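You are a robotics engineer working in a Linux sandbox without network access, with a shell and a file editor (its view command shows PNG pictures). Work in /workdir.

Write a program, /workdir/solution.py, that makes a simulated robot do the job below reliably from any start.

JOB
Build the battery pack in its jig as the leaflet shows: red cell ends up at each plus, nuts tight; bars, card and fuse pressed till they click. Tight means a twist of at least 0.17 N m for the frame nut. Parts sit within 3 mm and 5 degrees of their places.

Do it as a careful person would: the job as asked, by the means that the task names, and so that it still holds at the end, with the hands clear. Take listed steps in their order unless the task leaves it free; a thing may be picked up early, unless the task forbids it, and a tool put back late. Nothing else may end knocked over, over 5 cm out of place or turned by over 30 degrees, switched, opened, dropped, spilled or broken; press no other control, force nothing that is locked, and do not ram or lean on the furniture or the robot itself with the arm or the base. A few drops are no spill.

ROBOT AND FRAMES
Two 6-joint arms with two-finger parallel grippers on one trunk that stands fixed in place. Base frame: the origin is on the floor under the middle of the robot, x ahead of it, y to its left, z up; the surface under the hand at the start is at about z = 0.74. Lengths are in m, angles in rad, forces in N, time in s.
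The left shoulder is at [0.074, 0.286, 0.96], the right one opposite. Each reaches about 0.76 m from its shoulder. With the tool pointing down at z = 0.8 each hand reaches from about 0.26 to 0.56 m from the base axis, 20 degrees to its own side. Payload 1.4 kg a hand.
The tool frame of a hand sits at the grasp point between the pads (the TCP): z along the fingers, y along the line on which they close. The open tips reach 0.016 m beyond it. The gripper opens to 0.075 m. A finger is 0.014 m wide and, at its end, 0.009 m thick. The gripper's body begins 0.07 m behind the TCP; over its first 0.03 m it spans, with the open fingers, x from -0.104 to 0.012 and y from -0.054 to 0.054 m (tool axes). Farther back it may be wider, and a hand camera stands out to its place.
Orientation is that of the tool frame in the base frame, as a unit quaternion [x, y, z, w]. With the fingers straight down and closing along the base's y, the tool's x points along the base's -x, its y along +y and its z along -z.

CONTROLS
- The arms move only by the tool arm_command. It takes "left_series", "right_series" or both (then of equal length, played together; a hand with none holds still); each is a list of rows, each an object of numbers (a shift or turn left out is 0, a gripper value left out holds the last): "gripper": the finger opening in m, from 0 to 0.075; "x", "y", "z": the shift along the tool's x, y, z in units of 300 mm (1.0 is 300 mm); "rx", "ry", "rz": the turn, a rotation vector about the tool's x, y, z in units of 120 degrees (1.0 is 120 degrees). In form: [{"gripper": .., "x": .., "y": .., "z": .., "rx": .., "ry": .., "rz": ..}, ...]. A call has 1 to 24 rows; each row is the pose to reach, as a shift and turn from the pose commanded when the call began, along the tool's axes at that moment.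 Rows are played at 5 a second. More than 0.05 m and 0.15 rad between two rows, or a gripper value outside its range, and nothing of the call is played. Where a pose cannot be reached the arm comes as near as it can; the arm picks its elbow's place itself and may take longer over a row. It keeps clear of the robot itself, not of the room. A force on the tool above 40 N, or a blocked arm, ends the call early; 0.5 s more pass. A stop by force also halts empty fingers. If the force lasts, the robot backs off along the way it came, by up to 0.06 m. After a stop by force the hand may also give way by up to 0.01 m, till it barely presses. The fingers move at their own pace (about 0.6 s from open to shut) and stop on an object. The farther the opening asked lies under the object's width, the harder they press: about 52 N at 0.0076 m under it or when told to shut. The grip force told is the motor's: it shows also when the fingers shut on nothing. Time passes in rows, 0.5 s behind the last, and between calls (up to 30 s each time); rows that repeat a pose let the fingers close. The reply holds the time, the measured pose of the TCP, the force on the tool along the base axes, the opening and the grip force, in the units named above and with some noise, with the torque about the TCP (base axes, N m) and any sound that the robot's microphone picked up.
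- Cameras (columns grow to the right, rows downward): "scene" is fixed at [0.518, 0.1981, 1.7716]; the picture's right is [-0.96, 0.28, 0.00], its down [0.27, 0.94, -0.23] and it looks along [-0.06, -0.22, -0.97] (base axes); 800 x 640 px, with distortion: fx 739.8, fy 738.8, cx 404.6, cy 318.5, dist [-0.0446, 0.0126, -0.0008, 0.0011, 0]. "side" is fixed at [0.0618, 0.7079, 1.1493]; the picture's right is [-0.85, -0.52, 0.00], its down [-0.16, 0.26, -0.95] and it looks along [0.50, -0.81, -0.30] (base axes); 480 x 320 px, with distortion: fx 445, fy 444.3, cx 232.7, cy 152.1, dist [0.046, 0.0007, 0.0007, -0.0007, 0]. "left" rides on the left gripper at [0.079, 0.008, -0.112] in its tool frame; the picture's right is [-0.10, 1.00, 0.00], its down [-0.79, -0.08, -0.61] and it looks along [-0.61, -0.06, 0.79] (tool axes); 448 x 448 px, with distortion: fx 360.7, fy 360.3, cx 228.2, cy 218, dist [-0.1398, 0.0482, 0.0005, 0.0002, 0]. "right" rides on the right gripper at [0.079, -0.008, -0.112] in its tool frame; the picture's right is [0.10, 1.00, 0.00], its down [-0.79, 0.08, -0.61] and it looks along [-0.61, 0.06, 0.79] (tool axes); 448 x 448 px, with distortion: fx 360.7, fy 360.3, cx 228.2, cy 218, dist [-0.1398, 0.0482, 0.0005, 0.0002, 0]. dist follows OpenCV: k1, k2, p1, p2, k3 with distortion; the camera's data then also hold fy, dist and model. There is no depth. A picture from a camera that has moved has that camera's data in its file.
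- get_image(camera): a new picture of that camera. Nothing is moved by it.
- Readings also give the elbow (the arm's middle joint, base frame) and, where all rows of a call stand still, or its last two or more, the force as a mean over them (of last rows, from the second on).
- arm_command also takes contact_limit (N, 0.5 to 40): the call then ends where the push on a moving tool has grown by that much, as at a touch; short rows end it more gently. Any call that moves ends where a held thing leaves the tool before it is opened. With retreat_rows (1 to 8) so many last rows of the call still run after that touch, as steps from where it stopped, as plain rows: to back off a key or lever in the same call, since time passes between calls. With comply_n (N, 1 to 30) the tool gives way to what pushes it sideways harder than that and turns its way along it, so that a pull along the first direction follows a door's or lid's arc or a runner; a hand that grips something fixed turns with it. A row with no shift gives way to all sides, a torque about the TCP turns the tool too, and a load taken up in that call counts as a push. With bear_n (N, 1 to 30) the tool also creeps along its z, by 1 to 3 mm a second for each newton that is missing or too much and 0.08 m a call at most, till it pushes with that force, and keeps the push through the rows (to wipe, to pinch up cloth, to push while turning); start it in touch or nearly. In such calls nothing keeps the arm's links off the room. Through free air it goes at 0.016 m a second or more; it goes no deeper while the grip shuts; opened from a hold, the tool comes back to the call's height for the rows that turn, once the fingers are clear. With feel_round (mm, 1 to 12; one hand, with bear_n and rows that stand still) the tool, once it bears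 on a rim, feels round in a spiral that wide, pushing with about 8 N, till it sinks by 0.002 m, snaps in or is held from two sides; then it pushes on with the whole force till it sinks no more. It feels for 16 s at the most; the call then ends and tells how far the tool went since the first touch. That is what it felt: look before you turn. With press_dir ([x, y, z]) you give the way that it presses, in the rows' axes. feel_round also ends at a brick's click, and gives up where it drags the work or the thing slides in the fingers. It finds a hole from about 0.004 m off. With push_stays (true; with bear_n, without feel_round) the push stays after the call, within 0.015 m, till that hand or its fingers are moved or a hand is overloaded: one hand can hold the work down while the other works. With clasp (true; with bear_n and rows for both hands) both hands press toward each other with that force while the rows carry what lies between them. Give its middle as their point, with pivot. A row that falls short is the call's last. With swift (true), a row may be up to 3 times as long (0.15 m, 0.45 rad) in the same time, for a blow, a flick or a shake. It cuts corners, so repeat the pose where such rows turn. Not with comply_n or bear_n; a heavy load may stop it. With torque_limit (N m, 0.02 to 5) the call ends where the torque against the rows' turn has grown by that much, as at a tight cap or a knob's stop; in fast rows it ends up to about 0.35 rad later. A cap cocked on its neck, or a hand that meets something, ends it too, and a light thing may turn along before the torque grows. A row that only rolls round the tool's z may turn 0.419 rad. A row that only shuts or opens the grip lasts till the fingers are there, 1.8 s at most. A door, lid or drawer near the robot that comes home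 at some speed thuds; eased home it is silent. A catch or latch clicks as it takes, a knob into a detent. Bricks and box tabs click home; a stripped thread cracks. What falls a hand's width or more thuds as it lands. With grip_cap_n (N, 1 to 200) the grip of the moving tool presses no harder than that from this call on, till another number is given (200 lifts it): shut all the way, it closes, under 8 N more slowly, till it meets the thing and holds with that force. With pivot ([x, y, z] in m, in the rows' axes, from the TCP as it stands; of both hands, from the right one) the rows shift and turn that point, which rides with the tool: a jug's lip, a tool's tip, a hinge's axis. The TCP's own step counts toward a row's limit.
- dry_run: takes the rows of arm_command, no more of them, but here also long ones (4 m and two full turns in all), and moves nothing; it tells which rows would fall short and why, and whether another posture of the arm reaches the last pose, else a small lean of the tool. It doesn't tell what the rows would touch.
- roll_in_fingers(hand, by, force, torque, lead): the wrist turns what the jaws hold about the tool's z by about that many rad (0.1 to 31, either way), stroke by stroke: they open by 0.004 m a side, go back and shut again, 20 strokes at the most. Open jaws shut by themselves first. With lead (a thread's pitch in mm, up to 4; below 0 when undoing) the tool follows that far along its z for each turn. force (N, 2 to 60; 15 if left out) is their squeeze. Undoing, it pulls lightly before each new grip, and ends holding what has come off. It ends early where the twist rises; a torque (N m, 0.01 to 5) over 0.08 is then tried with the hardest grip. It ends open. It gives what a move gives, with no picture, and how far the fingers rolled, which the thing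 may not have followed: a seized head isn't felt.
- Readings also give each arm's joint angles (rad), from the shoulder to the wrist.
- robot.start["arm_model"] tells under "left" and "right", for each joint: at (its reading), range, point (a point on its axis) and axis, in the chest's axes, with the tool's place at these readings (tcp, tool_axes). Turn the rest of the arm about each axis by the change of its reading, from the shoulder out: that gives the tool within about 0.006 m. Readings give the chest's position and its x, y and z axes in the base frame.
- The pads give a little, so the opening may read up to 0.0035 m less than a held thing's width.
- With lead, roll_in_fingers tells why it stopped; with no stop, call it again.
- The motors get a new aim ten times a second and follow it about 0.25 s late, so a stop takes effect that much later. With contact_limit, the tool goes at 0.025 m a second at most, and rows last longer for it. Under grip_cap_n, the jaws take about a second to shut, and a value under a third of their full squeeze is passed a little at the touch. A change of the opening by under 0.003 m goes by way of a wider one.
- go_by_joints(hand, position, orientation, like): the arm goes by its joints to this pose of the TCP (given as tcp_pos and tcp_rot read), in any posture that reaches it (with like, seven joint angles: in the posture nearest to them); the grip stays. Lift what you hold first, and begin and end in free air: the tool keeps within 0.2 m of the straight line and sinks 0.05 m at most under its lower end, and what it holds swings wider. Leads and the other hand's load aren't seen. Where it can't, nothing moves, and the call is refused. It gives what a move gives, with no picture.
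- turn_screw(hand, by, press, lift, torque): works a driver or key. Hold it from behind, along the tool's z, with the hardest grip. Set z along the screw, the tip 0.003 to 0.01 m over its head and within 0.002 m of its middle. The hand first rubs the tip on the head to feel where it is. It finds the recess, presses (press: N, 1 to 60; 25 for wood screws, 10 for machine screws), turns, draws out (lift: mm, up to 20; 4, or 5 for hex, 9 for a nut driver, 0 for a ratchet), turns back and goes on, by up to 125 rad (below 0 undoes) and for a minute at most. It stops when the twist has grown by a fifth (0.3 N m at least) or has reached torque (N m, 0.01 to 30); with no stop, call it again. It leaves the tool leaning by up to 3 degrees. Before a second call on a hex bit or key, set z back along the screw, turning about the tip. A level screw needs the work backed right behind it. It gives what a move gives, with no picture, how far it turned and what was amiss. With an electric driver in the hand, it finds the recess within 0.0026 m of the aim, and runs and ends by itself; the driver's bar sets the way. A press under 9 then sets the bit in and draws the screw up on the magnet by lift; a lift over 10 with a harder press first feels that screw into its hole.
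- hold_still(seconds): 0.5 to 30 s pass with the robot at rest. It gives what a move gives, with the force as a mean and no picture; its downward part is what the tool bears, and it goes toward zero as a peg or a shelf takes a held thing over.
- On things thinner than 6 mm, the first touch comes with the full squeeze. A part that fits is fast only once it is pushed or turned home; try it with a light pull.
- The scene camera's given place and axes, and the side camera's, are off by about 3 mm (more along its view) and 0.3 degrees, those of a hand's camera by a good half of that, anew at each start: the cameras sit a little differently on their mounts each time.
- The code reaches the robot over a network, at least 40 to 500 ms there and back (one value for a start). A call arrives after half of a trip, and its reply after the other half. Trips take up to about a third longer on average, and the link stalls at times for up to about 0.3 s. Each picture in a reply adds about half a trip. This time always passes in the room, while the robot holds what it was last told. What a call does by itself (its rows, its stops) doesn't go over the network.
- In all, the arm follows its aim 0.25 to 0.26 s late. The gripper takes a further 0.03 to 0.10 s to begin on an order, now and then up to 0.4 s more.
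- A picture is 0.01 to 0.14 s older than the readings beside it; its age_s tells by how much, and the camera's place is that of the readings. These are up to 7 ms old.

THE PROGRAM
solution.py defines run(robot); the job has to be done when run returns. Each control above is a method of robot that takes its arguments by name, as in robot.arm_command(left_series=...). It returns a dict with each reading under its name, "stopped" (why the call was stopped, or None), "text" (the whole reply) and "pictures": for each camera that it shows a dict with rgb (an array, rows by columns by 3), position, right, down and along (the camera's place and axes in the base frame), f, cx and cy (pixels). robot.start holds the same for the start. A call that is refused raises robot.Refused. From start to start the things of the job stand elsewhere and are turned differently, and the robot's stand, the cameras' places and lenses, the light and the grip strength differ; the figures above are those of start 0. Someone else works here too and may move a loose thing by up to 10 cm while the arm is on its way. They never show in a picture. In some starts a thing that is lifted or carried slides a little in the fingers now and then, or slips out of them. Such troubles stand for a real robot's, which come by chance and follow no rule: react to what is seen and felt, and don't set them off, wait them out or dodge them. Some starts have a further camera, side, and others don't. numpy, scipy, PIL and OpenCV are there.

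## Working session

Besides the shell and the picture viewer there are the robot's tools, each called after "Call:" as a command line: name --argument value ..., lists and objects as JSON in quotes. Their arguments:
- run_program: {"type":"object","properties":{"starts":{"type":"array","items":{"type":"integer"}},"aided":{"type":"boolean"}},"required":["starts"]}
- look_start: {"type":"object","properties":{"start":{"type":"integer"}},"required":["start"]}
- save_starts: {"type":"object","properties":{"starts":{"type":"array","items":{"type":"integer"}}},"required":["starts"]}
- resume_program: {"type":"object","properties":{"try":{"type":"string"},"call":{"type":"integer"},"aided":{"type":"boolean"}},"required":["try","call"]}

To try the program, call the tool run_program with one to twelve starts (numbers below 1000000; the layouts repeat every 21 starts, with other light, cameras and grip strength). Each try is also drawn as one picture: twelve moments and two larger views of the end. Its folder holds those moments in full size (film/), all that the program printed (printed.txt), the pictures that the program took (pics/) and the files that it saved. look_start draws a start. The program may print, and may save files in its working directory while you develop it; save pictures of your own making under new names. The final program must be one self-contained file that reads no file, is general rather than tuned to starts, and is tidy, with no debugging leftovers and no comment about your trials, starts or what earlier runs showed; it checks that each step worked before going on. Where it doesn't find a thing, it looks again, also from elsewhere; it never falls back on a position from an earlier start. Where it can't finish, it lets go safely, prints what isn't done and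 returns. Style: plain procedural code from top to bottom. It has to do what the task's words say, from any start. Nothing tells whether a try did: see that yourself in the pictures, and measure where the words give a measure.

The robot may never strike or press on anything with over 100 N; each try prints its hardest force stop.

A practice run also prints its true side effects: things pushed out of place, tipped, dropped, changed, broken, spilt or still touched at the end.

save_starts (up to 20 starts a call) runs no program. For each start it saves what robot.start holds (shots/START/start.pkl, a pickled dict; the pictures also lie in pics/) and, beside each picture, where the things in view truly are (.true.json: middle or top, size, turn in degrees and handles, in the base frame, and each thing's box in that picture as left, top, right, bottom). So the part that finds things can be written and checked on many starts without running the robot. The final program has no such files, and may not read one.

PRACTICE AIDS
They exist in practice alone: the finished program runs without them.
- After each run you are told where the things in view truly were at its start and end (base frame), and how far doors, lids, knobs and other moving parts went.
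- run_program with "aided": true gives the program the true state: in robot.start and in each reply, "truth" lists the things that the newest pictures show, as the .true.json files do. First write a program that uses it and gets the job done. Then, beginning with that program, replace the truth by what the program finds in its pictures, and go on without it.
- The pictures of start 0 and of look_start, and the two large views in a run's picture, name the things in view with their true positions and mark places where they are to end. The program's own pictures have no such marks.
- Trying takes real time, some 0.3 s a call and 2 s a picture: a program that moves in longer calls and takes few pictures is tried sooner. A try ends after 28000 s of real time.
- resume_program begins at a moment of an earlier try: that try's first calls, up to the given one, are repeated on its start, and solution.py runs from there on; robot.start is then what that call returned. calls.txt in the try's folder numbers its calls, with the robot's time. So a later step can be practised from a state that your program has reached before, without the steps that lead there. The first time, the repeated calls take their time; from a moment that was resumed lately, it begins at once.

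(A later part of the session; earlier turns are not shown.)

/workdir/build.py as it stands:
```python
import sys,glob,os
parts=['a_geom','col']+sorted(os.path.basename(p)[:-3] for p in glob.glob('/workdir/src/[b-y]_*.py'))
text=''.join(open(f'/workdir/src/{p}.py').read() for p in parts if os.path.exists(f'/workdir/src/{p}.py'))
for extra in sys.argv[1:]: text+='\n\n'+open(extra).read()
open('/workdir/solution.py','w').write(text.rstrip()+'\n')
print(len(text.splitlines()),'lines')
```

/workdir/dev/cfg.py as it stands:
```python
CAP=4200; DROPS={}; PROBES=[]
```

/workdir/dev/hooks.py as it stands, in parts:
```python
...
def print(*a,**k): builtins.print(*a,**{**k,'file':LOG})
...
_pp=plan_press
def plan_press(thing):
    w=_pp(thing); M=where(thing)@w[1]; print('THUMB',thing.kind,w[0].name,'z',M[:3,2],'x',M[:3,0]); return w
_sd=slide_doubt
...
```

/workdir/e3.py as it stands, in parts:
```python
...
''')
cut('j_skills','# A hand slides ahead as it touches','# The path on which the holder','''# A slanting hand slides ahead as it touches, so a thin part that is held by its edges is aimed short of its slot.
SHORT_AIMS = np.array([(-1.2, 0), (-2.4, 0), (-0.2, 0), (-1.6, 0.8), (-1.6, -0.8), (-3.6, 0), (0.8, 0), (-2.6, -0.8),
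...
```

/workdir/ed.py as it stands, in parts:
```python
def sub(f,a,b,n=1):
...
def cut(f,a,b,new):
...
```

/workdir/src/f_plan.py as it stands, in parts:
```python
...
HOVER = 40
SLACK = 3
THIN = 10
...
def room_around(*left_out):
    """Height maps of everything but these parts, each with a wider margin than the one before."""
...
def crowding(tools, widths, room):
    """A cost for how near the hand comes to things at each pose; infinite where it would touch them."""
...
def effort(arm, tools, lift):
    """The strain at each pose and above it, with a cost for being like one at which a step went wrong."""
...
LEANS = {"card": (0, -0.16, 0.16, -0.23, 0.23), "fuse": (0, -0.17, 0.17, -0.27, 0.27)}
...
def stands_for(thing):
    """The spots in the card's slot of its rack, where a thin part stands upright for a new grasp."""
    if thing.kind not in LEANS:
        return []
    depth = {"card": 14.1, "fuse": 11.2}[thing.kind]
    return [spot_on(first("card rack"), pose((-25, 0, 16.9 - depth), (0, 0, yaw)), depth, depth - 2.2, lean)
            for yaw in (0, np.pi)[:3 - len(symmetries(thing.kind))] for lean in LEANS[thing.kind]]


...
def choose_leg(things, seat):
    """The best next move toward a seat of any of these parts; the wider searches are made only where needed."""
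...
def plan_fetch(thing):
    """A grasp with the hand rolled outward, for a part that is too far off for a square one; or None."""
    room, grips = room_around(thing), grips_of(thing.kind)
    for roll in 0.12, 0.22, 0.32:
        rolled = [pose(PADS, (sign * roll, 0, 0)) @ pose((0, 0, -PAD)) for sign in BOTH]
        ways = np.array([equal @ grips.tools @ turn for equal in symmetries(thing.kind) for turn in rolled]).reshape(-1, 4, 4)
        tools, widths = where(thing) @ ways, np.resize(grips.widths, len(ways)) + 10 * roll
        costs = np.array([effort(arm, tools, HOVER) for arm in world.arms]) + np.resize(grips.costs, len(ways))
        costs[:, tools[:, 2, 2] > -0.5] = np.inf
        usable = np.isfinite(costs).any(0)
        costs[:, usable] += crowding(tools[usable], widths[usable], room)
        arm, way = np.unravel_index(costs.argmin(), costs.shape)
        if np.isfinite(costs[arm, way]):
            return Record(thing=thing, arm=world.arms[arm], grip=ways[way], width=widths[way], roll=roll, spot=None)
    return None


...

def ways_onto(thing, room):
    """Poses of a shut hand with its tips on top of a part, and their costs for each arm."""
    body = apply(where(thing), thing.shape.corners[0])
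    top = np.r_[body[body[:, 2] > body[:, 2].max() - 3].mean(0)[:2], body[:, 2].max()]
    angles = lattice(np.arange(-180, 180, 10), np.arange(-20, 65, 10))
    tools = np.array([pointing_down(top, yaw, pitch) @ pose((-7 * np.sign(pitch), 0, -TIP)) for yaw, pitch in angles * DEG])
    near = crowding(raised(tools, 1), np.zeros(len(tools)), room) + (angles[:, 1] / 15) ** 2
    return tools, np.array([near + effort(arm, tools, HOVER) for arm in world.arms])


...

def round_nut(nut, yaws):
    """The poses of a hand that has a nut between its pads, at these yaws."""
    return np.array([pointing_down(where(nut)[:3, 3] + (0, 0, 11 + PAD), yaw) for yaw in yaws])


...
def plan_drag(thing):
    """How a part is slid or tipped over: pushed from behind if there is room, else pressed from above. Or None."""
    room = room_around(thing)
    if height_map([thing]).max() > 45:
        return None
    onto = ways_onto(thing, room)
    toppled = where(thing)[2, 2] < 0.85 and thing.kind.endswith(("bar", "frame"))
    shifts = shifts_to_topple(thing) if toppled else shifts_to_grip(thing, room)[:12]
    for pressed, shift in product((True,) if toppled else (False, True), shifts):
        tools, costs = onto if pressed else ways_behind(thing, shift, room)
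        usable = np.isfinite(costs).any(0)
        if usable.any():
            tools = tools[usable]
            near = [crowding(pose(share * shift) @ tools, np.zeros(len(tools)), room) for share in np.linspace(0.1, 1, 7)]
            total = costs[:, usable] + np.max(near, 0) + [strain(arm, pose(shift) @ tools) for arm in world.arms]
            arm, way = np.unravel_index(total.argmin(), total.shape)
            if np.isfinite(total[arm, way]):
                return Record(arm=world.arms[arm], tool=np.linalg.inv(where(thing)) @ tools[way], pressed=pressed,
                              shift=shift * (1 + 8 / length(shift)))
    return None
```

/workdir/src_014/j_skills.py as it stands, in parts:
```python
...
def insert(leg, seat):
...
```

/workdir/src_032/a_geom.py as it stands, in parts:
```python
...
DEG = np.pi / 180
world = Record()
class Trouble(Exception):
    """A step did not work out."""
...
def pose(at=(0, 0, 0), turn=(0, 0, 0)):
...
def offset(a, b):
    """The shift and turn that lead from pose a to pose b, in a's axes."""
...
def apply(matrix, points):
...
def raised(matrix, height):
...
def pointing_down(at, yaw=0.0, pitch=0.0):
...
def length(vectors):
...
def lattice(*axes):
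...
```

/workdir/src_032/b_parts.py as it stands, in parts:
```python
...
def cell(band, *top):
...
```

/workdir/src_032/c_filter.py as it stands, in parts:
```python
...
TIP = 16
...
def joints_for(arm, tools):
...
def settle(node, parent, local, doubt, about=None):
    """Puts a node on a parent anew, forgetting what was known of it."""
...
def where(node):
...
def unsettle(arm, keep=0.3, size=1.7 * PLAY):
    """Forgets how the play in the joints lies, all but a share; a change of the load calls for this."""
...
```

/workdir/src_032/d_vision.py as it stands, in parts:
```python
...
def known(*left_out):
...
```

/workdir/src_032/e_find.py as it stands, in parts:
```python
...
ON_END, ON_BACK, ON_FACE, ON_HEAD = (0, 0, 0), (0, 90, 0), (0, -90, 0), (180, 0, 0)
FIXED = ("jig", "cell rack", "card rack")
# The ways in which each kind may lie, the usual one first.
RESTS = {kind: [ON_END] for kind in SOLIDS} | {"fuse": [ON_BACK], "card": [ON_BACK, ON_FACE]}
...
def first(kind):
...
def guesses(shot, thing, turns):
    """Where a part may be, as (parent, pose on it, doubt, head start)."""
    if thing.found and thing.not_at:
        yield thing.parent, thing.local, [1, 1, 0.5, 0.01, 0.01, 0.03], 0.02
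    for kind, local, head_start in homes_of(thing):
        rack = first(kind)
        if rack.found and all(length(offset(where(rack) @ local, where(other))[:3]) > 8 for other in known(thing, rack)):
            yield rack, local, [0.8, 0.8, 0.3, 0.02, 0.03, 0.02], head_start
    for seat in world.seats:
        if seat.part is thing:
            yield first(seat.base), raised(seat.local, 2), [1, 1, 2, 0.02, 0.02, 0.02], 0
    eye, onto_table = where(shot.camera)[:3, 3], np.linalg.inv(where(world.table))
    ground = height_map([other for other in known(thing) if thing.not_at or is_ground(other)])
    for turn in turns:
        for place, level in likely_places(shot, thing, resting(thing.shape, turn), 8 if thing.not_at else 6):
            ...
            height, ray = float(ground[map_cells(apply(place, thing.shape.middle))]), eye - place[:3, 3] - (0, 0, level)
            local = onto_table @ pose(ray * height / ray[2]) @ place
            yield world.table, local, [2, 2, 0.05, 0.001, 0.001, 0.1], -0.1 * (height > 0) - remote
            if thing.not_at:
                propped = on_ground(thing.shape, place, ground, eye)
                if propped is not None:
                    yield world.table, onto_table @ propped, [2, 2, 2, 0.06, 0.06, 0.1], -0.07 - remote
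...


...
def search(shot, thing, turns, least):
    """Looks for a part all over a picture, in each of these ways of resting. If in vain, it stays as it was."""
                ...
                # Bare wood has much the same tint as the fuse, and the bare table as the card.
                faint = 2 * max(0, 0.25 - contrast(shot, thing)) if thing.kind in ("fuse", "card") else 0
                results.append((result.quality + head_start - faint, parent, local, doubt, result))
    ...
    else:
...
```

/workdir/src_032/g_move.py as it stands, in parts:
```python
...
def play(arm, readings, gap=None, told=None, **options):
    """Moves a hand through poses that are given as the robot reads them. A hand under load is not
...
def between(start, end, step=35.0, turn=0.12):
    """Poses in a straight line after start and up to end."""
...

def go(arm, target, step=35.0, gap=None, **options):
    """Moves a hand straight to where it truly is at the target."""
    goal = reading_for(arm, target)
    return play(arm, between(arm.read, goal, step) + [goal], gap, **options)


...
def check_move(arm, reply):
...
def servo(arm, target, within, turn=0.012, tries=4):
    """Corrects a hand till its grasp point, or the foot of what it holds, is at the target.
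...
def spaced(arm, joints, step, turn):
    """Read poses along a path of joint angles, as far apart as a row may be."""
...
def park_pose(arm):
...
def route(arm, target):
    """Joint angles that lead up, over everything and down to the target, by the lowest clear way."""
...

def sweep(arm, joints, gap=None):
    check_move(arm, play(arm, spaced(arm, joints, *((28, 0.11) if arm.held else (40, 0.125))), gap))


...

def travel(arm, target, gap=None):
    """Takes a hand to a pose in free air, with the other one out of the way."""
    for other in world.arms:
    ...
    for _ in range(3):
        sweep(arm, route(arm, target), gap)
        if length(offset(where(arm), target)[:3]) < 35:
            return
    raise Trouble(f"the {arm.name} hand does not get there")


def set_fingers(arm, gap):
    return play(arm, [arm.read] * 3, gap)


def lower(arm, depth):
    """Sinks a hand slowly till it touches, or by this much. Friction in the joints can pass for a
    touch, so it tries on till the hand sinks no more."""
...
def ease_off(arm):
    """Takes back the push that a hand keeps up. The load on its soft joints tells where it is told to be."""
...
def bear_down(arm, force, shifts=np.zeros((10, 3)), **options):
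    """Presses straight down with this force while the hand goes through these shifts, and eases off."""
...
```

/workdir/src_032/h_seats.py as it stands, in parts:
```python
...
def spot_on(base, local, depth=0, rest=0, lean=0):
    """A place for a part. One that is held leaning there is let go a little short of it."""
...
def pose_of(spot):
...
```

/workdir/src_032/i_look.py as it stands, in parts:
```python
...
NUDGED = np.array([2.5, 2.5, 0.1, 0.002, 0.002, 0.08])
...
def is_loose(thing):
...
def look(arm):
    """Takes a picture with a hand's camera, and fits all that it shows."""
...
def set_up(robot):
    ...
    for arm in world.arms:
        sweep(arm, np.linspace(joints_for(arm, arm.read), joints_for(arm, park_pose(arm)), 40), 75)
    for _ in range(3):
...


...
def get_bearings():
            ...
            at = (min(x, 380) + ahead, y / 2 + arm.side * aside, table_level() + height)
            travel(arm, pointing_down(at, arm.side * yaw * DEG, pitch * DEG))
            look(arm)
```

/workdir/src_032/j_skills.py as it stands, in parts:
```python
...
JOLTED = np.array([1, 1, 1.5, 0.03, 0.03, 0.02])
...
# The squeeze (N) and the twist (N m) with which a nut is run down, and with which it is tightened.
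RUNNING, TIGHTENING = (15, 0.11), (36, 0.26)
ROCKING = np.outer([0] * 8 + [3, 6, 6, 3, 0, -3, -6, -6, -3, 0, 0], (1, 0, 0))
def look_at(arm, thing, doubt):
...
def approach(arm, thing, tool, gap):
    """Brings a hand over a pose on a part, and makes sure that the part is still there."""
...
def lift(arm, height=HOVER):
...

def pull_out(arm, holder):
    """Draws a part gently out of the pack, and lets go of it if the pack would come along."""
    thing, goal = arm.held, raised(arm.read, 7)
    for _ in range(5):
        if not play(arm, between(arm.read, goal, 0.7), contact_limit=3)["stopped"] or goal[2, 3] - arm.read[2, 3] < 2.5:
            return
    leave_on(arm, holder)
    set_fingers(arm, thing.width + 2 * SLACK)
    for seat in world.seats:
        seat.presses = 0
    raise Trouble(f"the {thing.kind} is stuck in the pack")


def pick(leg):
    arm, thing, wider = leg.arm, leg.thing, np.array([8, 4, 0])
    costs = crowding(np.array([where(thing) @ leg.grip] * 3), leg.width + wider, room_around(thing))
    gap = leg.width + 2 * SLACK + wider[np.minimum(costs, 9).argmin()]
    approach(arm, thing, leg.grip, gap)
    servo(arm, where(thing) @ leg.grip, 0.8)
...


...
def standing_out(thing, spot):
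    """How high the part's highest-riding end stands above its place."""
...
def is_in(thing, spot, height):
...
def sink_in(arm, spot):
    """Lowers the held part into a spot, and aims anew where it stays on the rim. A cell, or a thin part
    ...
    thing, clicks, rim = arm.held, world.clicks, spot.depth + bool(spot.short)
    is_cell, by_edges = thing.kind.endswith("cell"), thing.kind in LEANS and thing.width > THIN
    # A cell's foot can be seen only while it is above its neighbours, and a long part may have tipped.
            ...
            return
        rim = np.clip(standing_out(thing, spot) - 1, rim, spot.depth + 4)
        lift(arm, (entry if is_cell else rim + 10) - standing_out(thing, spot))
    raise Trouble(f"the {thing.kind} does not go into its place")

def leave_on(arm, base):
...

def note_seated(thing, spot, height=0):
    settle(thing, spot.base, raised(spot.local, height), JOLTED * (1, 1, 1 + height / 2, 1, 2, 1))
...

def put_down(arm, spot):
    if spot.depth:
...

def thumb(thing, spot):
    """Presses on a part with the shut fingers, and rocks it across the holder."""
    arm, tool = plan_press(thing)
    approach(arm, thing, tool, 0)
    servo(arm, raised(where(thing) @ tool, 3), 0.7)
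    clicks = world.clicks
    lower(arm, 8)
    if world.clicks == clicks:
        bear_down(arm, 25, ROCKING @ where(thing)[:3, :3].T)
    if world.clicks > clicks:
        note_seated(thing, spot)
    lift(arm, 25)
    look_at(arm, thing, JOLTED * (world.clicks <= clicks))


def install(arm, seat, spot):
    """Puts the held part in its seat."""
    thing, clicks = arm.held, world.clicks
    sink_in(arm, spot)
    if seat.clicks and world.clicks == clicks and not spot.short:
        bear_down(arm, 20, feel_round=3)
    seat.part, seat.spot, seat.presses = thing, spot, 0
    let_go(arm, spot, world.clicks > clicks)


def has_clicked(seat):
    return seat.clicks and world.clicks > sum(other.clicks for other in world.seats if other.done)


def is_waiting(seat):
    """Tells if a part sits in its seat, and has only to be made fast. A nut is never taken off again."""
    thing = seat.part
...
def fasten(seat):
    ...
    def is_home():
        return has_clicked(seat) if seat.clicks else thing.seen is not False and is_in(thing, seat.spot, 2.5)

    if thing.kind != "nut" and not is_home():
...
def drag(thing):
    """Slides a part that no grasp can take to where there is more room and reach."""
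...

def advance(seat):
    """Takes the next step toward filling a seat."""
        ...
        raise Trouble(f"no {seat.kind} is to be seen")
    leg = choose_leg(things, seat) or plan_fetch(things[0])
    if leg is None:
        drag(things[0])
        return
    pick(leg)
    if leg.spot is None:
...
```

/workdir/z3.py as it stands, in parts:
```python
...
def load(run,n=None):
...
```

```bash
cd /workdir && cat ed.py && cat > /tmp/e1.py <<'EOF'
from ed import *
# A
sub('g_move', '''def go(arm, target, step=35.0, gap=None, **options):''', '''def go(arm, target, step=35.0, **options):''')
sub('g_move', '''between(arm.read, goal, step) + [goal], gap, **options)''', '''between(arm.read, goal, step) + [goal], **options)''')
sub('g_move', '''def sweep(arm, joints, gap=None):
    check_move(arm, play(arm, spaced(arm, joints, *((28, 0.11) if arm.held else (40, 0.125))), gap))''',
'''def sweep(arm, joints):
    check_move(arm, play(arm, spaced(arm, joints, *((28, 0.11) if arm.held else (40, 0.125)))))''')
sub('g_move', '''def travel(arm, target, gap=None):
    """Takes a hand to a pose in free air, with the other one out of the way."""''', '''def set_fingers(arm, gap):
    play(arm, [arm.read] * 3, gap)


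def travel(arm, target, gap=None):
    """Takes a hand to a pose in free air, with the other one out of the way, and sets its fingers there."""''')
sub('g_move', '''        sweep(arm, route(arm, target), gap)
        if length(offset(where(arm), target)[:3]) < 35:
            return
    raise Trouble(f"the {arm.name} hand does not get there")


def set_fingers(arm, gap):
    return play(arm, [arm.read] * 3, gap)
''', '''        sweep(arm, route(arm, target))
        if length(offset(where(arm), target)[:3]) < 35:
            break
    else:
        raise Trouble(f"the {arm.name} hand does not get there")
    if gap is not None and abs(gap - arm.gap) > 1:
        set_fingers(arm, gap)
''')
sub('i_look', '''joints_for(arm, park_pose(arm)), 40), 75)''', '''joints_for(arm, park_pose(arm)), 40))''')
sub('i_look', '''pointing_down(at, arm.side * yaw * DEG, pitch * DEG))''', '''pointing_down(at, arm.side * yaw * DEG, pitch * DEG), 75)''')
# C, E
sub('e_find', '''    if thing.found and thing.not_at:
        yield''', '''    if thing.found:
        yield''')
sub('e_find', '''            yield first(seat.base), raised(seat.local, 2), [1, 1, 2, 0.02, 0.02, 0.02], 0
''', '''            yield first(seat.base), raised(seat.local, 2), [1, 1, 2, 0.02, 0.02, 0.02], 0
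            for height in (4, 9) if thing.kind in THIN_PARTS else ():
                yield first(seat.base), raised(seat.local, height), [2, 2, 2.5, 0.15, 0.1, 0.02], -0.05
''')
sub('e_find', '''            local = onto_table @ pose(ray * height / ray[2]) @ place
''', '''            local = onto_table @ pose(ray * height / ray[2]) @ place
            # From afar, an empty pocket is much like the end of a cell.
            if height > 0 and turn == ON_END and thing.kind.endswith("cell") and shot.camera is world.scene:
                continue
''')
sub('e_find', '''FIXED = ("jig", "cell rack", "card rack")
''', '''FIXED, THIN_PARTS = ("jig", "cell rack", "card rack"), ("card", "fuse")
''')
sub('e_find', '''if thing.kind in ("fuse", "card") else 0''', '''if thing.kind in THIN_PARTS else 0''')
# D
cut('f_plan', 'def ways_onto(', 'def round_nut(', '''def top_of(thing, place):
    body = apply(place, thing.shape.corners[0])
    return np.r_[body[body[:, 2] > body[:, 2].max() - 3].mean(0)[:2], body[:, 2].max()]


def ways_onto(top, room, width=0):
    """Poses of a shut hand with its tips on a point, and their costs for each arm."""
    angles = lattice(np.arange(-180, 180, 10), np.arange(-20, 65, 10))
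    tools = np.array([pointing_down(top, yaw, pitch) @ pose((-7 * np.sign(pitch), 0, -TIP)) for yaw, pitch in angles * DEG])
    near = crowding(raised(tools, 1), np.full(len(tools), width), room) + (angles[:, 1] / 15) ** 2
    return tools, np.array([near + effort(arm, tools, HOVER) for arm in world.arms])


def plan_press(thing, spot):
    """The arm that presses a part into a spot, and its pose on the part. On a thin one the tips stand
    crosswise, so that they cannot slip off, and a little away from the cells."""
    thin, top = thing.kind in THIN_PARTS, top_of(thing, where(thing))
    end, across = (top_of(thing, pose_of(spot)), where(spot.base)[:3, 0]) if thin else (top, np.zeros(3))
    tools, costs = ways_onto(end - 2.5 * across, room_around(thing), -12 * thin)
    costs += 40 * length(np.cross(tools[:, :3, 1], across)) ** 2
    arm, way = np.unravel_index(costs.argmin(), costs.shape)
    if np.isinf(costs[arm, way]):
        raise Trouble(f"the {thing.kind} cannot be pressed")
    return world.arms[arm], np.linalg.inv(where(thing)) @ pose(top - end) @ tools[way]


''')
sub('f_plan', 'onto = ways_onto(thing, room)', 'onto = ways_onto(top_of(thing, where(thing)), room)')
sub('f_plan', '''    if thing.kind not in LEANS:
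        return []''', '''    if thing.kind not in THIN_PARTS:
        return []''')
sub('f_plan', '''    for roll in 0.12, 0.22, 0.32:''', '''    for roll in 0, 0.12, 0.22, 0.32:''')
sub('f_plan', '''"""A grasp with the hand rolled outward, for a part that is too far off for a square one; or None."""''',
 '''"""Any grasp that lifts a part, with the hand rolled outward if it is too far off for a square one; or None."""''')
cut('j_skills', 'def pull_out(', 'def pick(', '''def pull_out(arm, holder):
    """Draws a part gently out of the pack, and lets go of it if the pack would come along. The parts
    that are drawn out have not been heard to click, but a catch that holds has taken all the same."""
    thing, goal, clicks = arm.held, raised(arm.read, 7), world.clicks
    caught = any(seat.part is thing and seat.clicks and length((where(thing) - pose_of(seat.spot))[:3, 3]) < 3 for seat in world.seats)
    for _ in range(5):
        if not play(arm, between(arm.read, goal, 0.7), contact_limit=3)["stopped"] or goal[2, 3] - arm.read[2, 3] < 2.5:
            world.clicks = clicks
            return
    leave_on(arm, holder)
    set_fingers(arm, thing.width + 2 * SLACK)
    world.clicks += caught
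    for seat in world.seats:
        seat.presses = 0
    raise Trouble(f"the {thing.kind} holds against a pull")


''')
sub('j_skills', 'thing.kind in LEANS and thing.width > THIN', 'thing.kind in THIN_PARTS and thing.width > THIN')
sub('j_skills', '''            return
        rim = np.clip(''', '''            return
        if thing.kind.endswith("bar") and standing_out(thing, spot) > spot.depth + 1.5:
            raise Trouble(f"the {thing.kind} has tipped in the fingers")
        rim = np.clip(''')
cut('j_skills', 'def note_seated(', 'def put_down(', '''def note_seated(thing, spot):
    settle(thing, spot.base, spot.local, JOLTED * (1, 1, 1, 1, 2, 1))


def let_go(arm, spot, clicked=False):
    """Leaves the held part in a spot. A thin one may then drop into its slot, or stay as it was held."""
    thing = arm.held
    ease_off(arm)
    leave_on(arm, spot.base)
    if spot.base is world.table:
        settle(thing, spot.base, spot.local, NUDGED)
    elif clicked or spot.base.kind == "card rack":
        note_seated(thing, spot)
    set_fingers(arm, thing.width + 2 * SLACK)
    unsettle(arm)
    lift(arm, 25)
    shot = look(arm)
    if thing.kind in THIN_PARTS and spot.base.kind == "holder" and not clicked:
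        search(shot, thing, [], 0.8)


''')
cut('j_skills', 'def thumb(', 'def has_clicked(', '''def thumb(thing, spot):
    """Presses on a part with the shut fingers, and rocks it across the holder. A thin one that leans is first drawn upright."""
    arm, tool = plan_press(thing, spot)
    approach(arm, thing, tool, 0)
    servo(arm, raised(where(thing) @ tool, 3), 0.7)
    clicks, upright = world.clicks, (top_of(thing, pose_of(spot)) - top_of(thing, where(thing))) * (1, 1, 0)
    lower(arm, 8)
    if thing.kind in THIN_PARTS and 2.5 < length(upright) < 10:
        bear_down(arm, 4, np.linspace(0, 1, 10)[:, None] * upright)
    if world.clicks == clicks:
        bear_down(arm, 25, ROCKING @ where(spot.base)[:3, :3].T)
    if world.clicks > clicks:
        note_seated(thing, spot)
    lift(arm, 25)
    shot = look_at(arm, thing, JOLTED * (world.clicks <= clicks))
    if thing.kind in THIN_PARTS and world.clicks <= clicks:
        search(shot, thing, [], 0.8)
    if thing.seen:
        thing.not_at = []


def install(arm, seat, spot):
    """Puts the held part in its seat."""
    seat.part, seat.spot, seat.presses, clicks = arm.held, spot, 0, world.clicks
    sink_in(arm, spot)
    if seat.clicks and world.clicks == clicks and not spot.short:
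        bear_down(arm, 20, feel_round=3)
    let_go(arm, spot, world.clicks > clicks)


''')
sub('j_skills', '''        return has_clicked(seat) if seat.clicks else thing.seen is not False and is_in(thing, seat.spot, 2.5)
''', '''        doubtful = thing.seen is False or thing.not_at and thing.kind != "nut"
        return has_clicked(seat) if seat.clicks else not doubtful and is_in(thing, seat.spot, 2.5)
''')
sub('j_skills', '''    leg = choose_leg(things, seat) or plan_fetch(things[0])
    if leg is None:
        drag(things[0])
        return
''', '''    awkward = next(filter(lies_on_pack, known()), things[0])
    leg = choose_leg(things, seat) or plan_fetch(awkward)
    if leg is None:
        drag(awkward)
        return
''')
sub('j_skills', '''def advance(seat):''', '''def lies_on_pack(thing):
    x, y, _ = apply(np.linalg.inv(where(first("jig"))) @ where(thing), thing.shape.middle)
    return is_loose(thing) and thing.parent is world.table and abs(x) < 45 and abs(y) < 145


def advance(seat):''')
sub('j_skills', '(15, 0.11), (36, 0.26)', '(15, 0.11), (46, 0.26)')
EOF
python /tmp/e1.py && grep -n "go(arm\|sweep(" src/*.py dev/*.py | cut -c1-150
for f in runs/0{24,29,32}_start*/log.txt; do grep -a "PICK.* bar\|in? .* bar\|^SEAT\|TROUBLE" $f | awk -v f=$(echo $f | cut -c6-17) '/^PICK/{if(s)print f,s; s="";on=1} /^SEAT|TROUBLE/{if(on&&s)print f,s,$1; s="";on=0} /in\?/{if(on) s=s" "$6}' ; done | awk 'NF>4' | cut -c1-150
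```

```text
def sub(f,a,b,n=1):
    f='/workdir/src/'+f+'.py' if '/' not in f else f
    s=open(f).read(); assert a in s,(f,a); open(f,'w').write(s.replace(a,b,n))
def cut(f,a,b,new):
    f='/workdir/src/'+f+'.py' if '/' not in f else f
    s=open(f).read(); i=s.index(a); j=s.index(b,i+1) if b else len(s); open(f,'w').write(s[:i]+new+s[j:])
src/g_move.py:56:def go(arm, target, step=35.0, **options):
src/g_move.py:148:def sweep(arm, joints):
src/g_move.py:154:        sweep(arm, route(arm, park_pose(arm)))
src/g_move.py:167:        sweep(arm, route(arm, target))
src/i_look.py:124:        sweep(arm, np.linspace(joints_for(arm, arm.read), joints_for(arm, park_pose(arm)), 40))
src/j_skills.py:41:    check_move(arm, go(arm, raised(where(arm), height), 15))
src/j_skills.py:157:def let_go(arm, spot, clicked=False):
src/j_skills.py:182:    let_go(arm, spot)
src/j_skills.py:256:    let_go(arm, spot, world.clicks > clicks)
src/j_skills.py:305:        go(arm, pose(way.shift) @ start, 5, contact_limit=12)
src/j_skills.py:306:        go(arm, pose(-5 * way.shift / length(way.shift)) @ where(arm))
src/j_skills.py:335:                go(arm, raised(where(arm), table_level() - where(arm)[2, 3]), 3, contact_limit=5)
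src/j_skills.py:340:            go(arm, raised(where(arm), HOVER), 15)
dev/guard.py:12:        sweep(arm, np.linspace(joints_for(arm, arm.read), joints_for(arm, park_pose(arm)), 40), 60)
dev/peck.py:7:        _sink(arm,spot); let_go(arm,spot.base); settle(thing, spot.base, spot.local, [1, 1, 0.3, 0.005, 0.005, 0.005]); seat.thing=thing
dev/peck.py:27:    let_go(arm,spot.base); print('PRESS end',rel(thing,spot),thing.seen); settle(thing, spot.base, spot.local, [1, 1, 0.3, 0.005, 0.005
dev/run1.py:5:        D.drops.remove(i); j=route(arm,hand_over(arm,spot,60)); n=np.random.default_rng(D.n).integers(3,len(j)*7//10); sweep(arm,j[:n+9]
dev/servo.py:6:        sweep(arm, np.linspace(joints_for(arm, arm.read), joints_for(arm, park_pose(arm)), 40), 75)
dev/servo.py:17:            sweep(a,np.linspace(joints_for(a,a.read),joints_for(a,raised(G,20)@pose(rng.normal(0,10,3),rng.normal(0,.1,3))),20))
dev/short.py:17:            r=go(arm,T2,5,contact_limit=4); say('PROBE',h,fmt(apply(where(arm),(0,0,TIP))-(xf,y,table_level())),fmt(arm.force),r['stop
dev/short.py:19:        go(arm,T)
dev/short.py:23:        D.drop-=1; j=route(arm,hand_over(arm,spot,60)); n=np.random.default_rng(D.n).integers(3,len(j)*6//10); sweep(arm,j[:n+9])
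dev/side.py:17:                travel(arm,raised(tool,40),75); go(arm,tool); look(arm); go(arm,raised(tool,40))
024_start109  4.7 0.8 1.5 SEAT
024_start113  4.8 4.8 7.1 4.9 7.5
029_start126  3.2 1.4 1.8 3.2 3.2
029_start128  3.1 2.1 1.0 SEAT
029_start128  1.6 0.8 1.5 SEAT
029_start128  1.3 1.1 0.4 SEAT
029_start135  9.0 7.8 6.8 4.4 1.6 SEAT
029_start139  3.9 7.3 2.4 0.9 SEAT
032_start294  7.3 7.0 7.5 9.8 7.4 11.6 TROUBLE
032_start302  6.1 6.6 6.5 6.7 6.7 6.8 TROUBLE
032_start303  7.0 7.3 8.6 TROUBLE
```

```bash
cd /workdir && sed -i 's/^def plan_press(thing):/def plan_press(thing,spot):/; s/w=_pp(thing); M=/w=_pp(thing,spot); M=/' dev/hooks.py && cat z3.py lib.py && cat > /tmp/t1.py <<'EOF'
import sys,glob
sys.path.insert(0,'/workdir')
from z3 import *
for r in '294 295 297 299 300 302 303 304 305'.split():
    run='032_start'+r
    fs=sorted(glob.glob(f'/workdir/runs/{run}/p[0-9]*.pkl'))
    n=int(fs[-1][-8:-4]) if r!='302' else 805
    load(run,n)
    for seat in world.seats[12:]:
        t=first(seat.kind); sp=spot_on(first('holder'),seat.local)
        settle(t,sp.base,raised(sp.local,2),JOLTED); t.found=True
    out=[]
    for seat in world.seats[12:]:
        t=first(seat.kind); sp=spot_on(first('holder'),seat.local)
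        a,tool=plan_press(t,sp); M=np.linalg.inv(where(sp.base))@where(t)@tool
        out.append(f"{seat.kind[:4]} {a.name[0]} z{np.round(M[:3,2],2)} y{np.round(M[:2,1],2)}")
    print(r,np.round(where(first('jig'))[:2,3]),*out[3:],out[0])
EOF
python build.py >/dev/null; OMP_NUM_THREADS=1 python /tmp/t1.py
```

```text
from lib import *
def load(run,n=None):
    ps=sorted(int(p[-8:-4]) for p in glob.glob(f'runs/{run}/p????.pkl')); n=ps[-1] if n is None else min(ps,key=lambda p:abs(p-n))
    picture,camera,st=pickle.load(open(f'runs/{run}/p{n:04d}.pkl','rb'))
    world.__dict__.update(st)
    for t in world.things: t.shape=shape_of(t.kind)
    return picture,camera,n
if __name__=='__main__':
    for a in sys.argv[2:]:
        print(load(sys.argv[1],int(a))[2])
        for t in world.things: print('  ',t.kind,t.found,t.parent.kind,where(t)[:3,3].round(),round(where(t)[2,2],2),t.seen,t.misses,len(t.not_at))
import pickle,time,sys,os,glob
def source(parts):
    return ''.join(open(f'/workdir/src/{p}.py').read() for p in parts)
PARTS=['a_geom','col']+sorted(os.path.basename(p)[:-3] for p in glob.glob('/workdir/src/[b-y]_*.py'))
for p in PARTS: exec(compile(open(f'/workdir/src/{p}.py').read(),p+'.py','exec'))
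from PIL import Image
np.set_printoptions(linewidth=200,suppress=True,precision=2)
def save(a,p): Image.fromarray(a).save(p)
def grid(ims,n):
    h=max(i.shape[0] for i in ims); w=max(i.shape[1] for i in ims)
    out=np.zeros((h*((len(ims)+n-1)//n),w*n,3),np.uint8)
    for k,i in enumerate(ims): out[(k//n)*h:(k//n)*h+i.shape[0],(k%n)*w:(k%n)*w+i.shape[1]]=i
    return out
def getviews(run):
    L,s=pickle.load(open(f'/workdir/runs/{run}/log.pkl','rb')); V=[]
    for l in L:
        if 'pic' in l[2]:
            c=dict(l[2]['pic']); c['name']=l[1]['camera']; c['state']=l[2]['state']; V.append(c)
    return V,s
def logged(c):
    for a in world.arms:
        note_pose(a,camera_pose(c)@np.linalg.inv(a.mount) if a.name==c['name'] else read_pose(c['state'],a.name)); a.gap=1000*c['state'][a.name+'_finger_gap']
    return develop(c,world.scene if c['name']=='scene' else [a for a in world.arms if a.name==c['name']][0].camera)
def draw(shot,s=2,extra=()):
    im=cv2.resize(np.uint8(shot.rgb),None,fx=s,fy=s,interpolation=cv2.INTER_CUBIC)
    cs,_=cv2.findContours(cv2.resize(shot.mask,None,fx=s,fy=s),cv2.RETR_LIST,cv2.CHAIN_APPROX_NONE); cv2.drawContours(im,cs,-1,(0,255,255),1)
    pl=placed(known())+list(extra)
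    if pl:
        sg=in_sight(shot,where(shot.camera),pl,pl)
        for p in pixels_of(shot,sg.edges[:,:3]): cv2.circle(im,tuple(np.round(((p+.5)*s-.5)*16).astype(int)),9,(255,0,255),-1,cv2.LINE_AA,4)
    return im
def logrun(k): return getviews(f'008_start{k}' if k<12 else f'009_start{k}')
294 [425. -82.] card r z[ 0.01 -0.   -1.  ] y[-1.    0.02] fuse l z[ 0.   -0.18 -0.98] y[ 1.   -0.02] blue r z[ 0.01 -0.   -1.  ] y[0.99 0.16]
295 [364.  47.] card l z[ 0. -0. -1.] y[1.   0.01] fuse r z[ 0.    0.17 -0.99] y[-1.   -0.01] blue r z[ 0. -0. -1.] y[0.94 0.35]
297 [359. -81.] card l z[ 0.06 -0.34 -0.94] y[0.99 0.16] fuse l z[ 0.   -0.17 -0.98] y[ 1.   -0.01] blue r z[ 0. -0. -1.] y[-0.87 -0.49]
299 [ 364. -105.] card r z[ 0.06  0.34 -0.94] y[-0.99  0.17] fuse r z[ 0.  0. -1.] y[-1. -0.] blue r z[ 0.  0. -1.] y[0.94 0.34]
300 [365. -60.] card r z[ 0.  0. -1.] y[-1. -0.] fuse r z[ 0.    0.17 -0.98] y[-1. -0.] blue r z[ 0.  0. -1.] y[0.94 0.34]
302 [ 317. -116.] card r z[-0.    0.18 -0.98] y[-1.  0.] fuse r z[-0.  0. -1.] y[-1.  0.] blue r z[-0.  0. -1.] y[0.94 0.34]
303 [369.  66.] card l z[ 0.01  0.   -1.  ] y[1. 0.] fuse l z[ 0.01 -0.34 -0.94] y[1. 0.] blue l z[ 0.01  0.   -1.  ] y[-0.87  0.5 ]
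304 [375. -26.] card l z[ 0.06 -0.34 -0.94] y[0.99 0.17] fuse l z[ 0.  0. -1.] y[ 1.   -0.01] blue r z[ 0.  0. -1.] y[0.87 0.49]
305 [379. -51.] card l z[ 0.06 -0.34 -0.94] y[0.99 0.17] fuse l z[ 0.01  0.   -1.  ] y[ 1.   -0.01] blue r z[ 0.01  0.   -1.  ] y[0.87 0.49]
```

```bash
cd /workdir && cat > /tmp/e2.py <<'EOF'
from ed import *
sub('f_plan', '''    costs += 40 * length(np.cross(tools[:, :3, 1], across)) ** 2
''', '''    costs += 40 * length(np.cross(tools[:, :3, 1], across)) ** 2 + 150 * length(tools[:, :2, 2]) ** 2
''')
sub('f_plan', '''    """The arm that presses a part into a spot, and its pose on the part. On a thin one the tips stand
    crosswise, so that they cannot slip off, and a little away from the cells."""''', '''    """The arm that presses a part into a spot, and its pose on the part. A slanting hand would slide under
    the load. On a thin part the tips stand crosswise, and a little away from the cells."""''')
EOF
python /tmp/e2.py; OMP_NUM_THREADS=1 python /tmp/t1.py; echo "CAP=3600; DROPS={}; PROBES=[]" > dev/cfg.py; python build.py dev/hooks.py dev/cfg.py dev/run1.py; python -m pyflakes solution.py 2>/dev/null | head
```

```text
294 [425. -82.] card r z[ 0.01 -0.   -1.  ] y[-1.    0.02] fuse r z[ 0.01 -0.   -1.  ] y[-0.99 -0.16] blue r z[ 0.01 -0.   -1.  ] y[0.99 0.16]
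295 [364.  47.] card l z[ 0. -0. -1.] y[1.   0.01] fuse l z[ 0. -0. -1.] y[1.   0.01] blue r z[ 0. -0. -1.] y[0.94 0.35]
297 [359. -81.] card r z[ 0. -0. -1.] y[-1.    0.01] fuse l z[ 0. -0. -1.] y[ 1.   -0.01] blue r z[ 0. -0. -1.] y[-0.87 -0.49]
299 [ 364. -105.] card r z[ 0.  0. -1.] y[-1. -0.] fuse r z[ 0.  0. -1.] y[-1. -0.] blue r z[ 0.  0. -1.] y[0.94 0.34]
300 [365. -60.] card r z[ 0.  0. -1.] y[-1. -0.] fuse l z[ 0.  0. -1.] y[1. 0.] blue r z[ 0.  0. -1.] y[0.94 0.34]
302 [ 317. -116.] card r z[-0.  0. -1.] y[ 1. -0.] fuse r z[-0.  0. -1.] y[-1.  0.] blue r z[-0.  0. -1.] y[0.94 0.34]
303 [369.  66.] card l z[ 0.01  0.   -1.  ] y[1. 0.] fuse l z[ 0.01  0.   -1.  ] y[1. 0.] blue l z[ 0.01  0.   -1.  ] y[-0.87  0.5 ]
304 [375. -26.] card r z[ 0.  0. -1.] y[-1.    0.01] fuse l z[ 0.  0. -1.] y[ 1.   -0.01] blue r z[ 0.  0. -1.] y[0.87 0.49]
305 [379. -51.] card r z[ 0.01  0.   -1.  ] y[-1.    0.01] fuse l z[ 0.01  0.   -1.  ] y[ 1.   -0.01] blue r z[ 0.01  0.   -1.  ] y[0.87 0.49]
2384 lines
```

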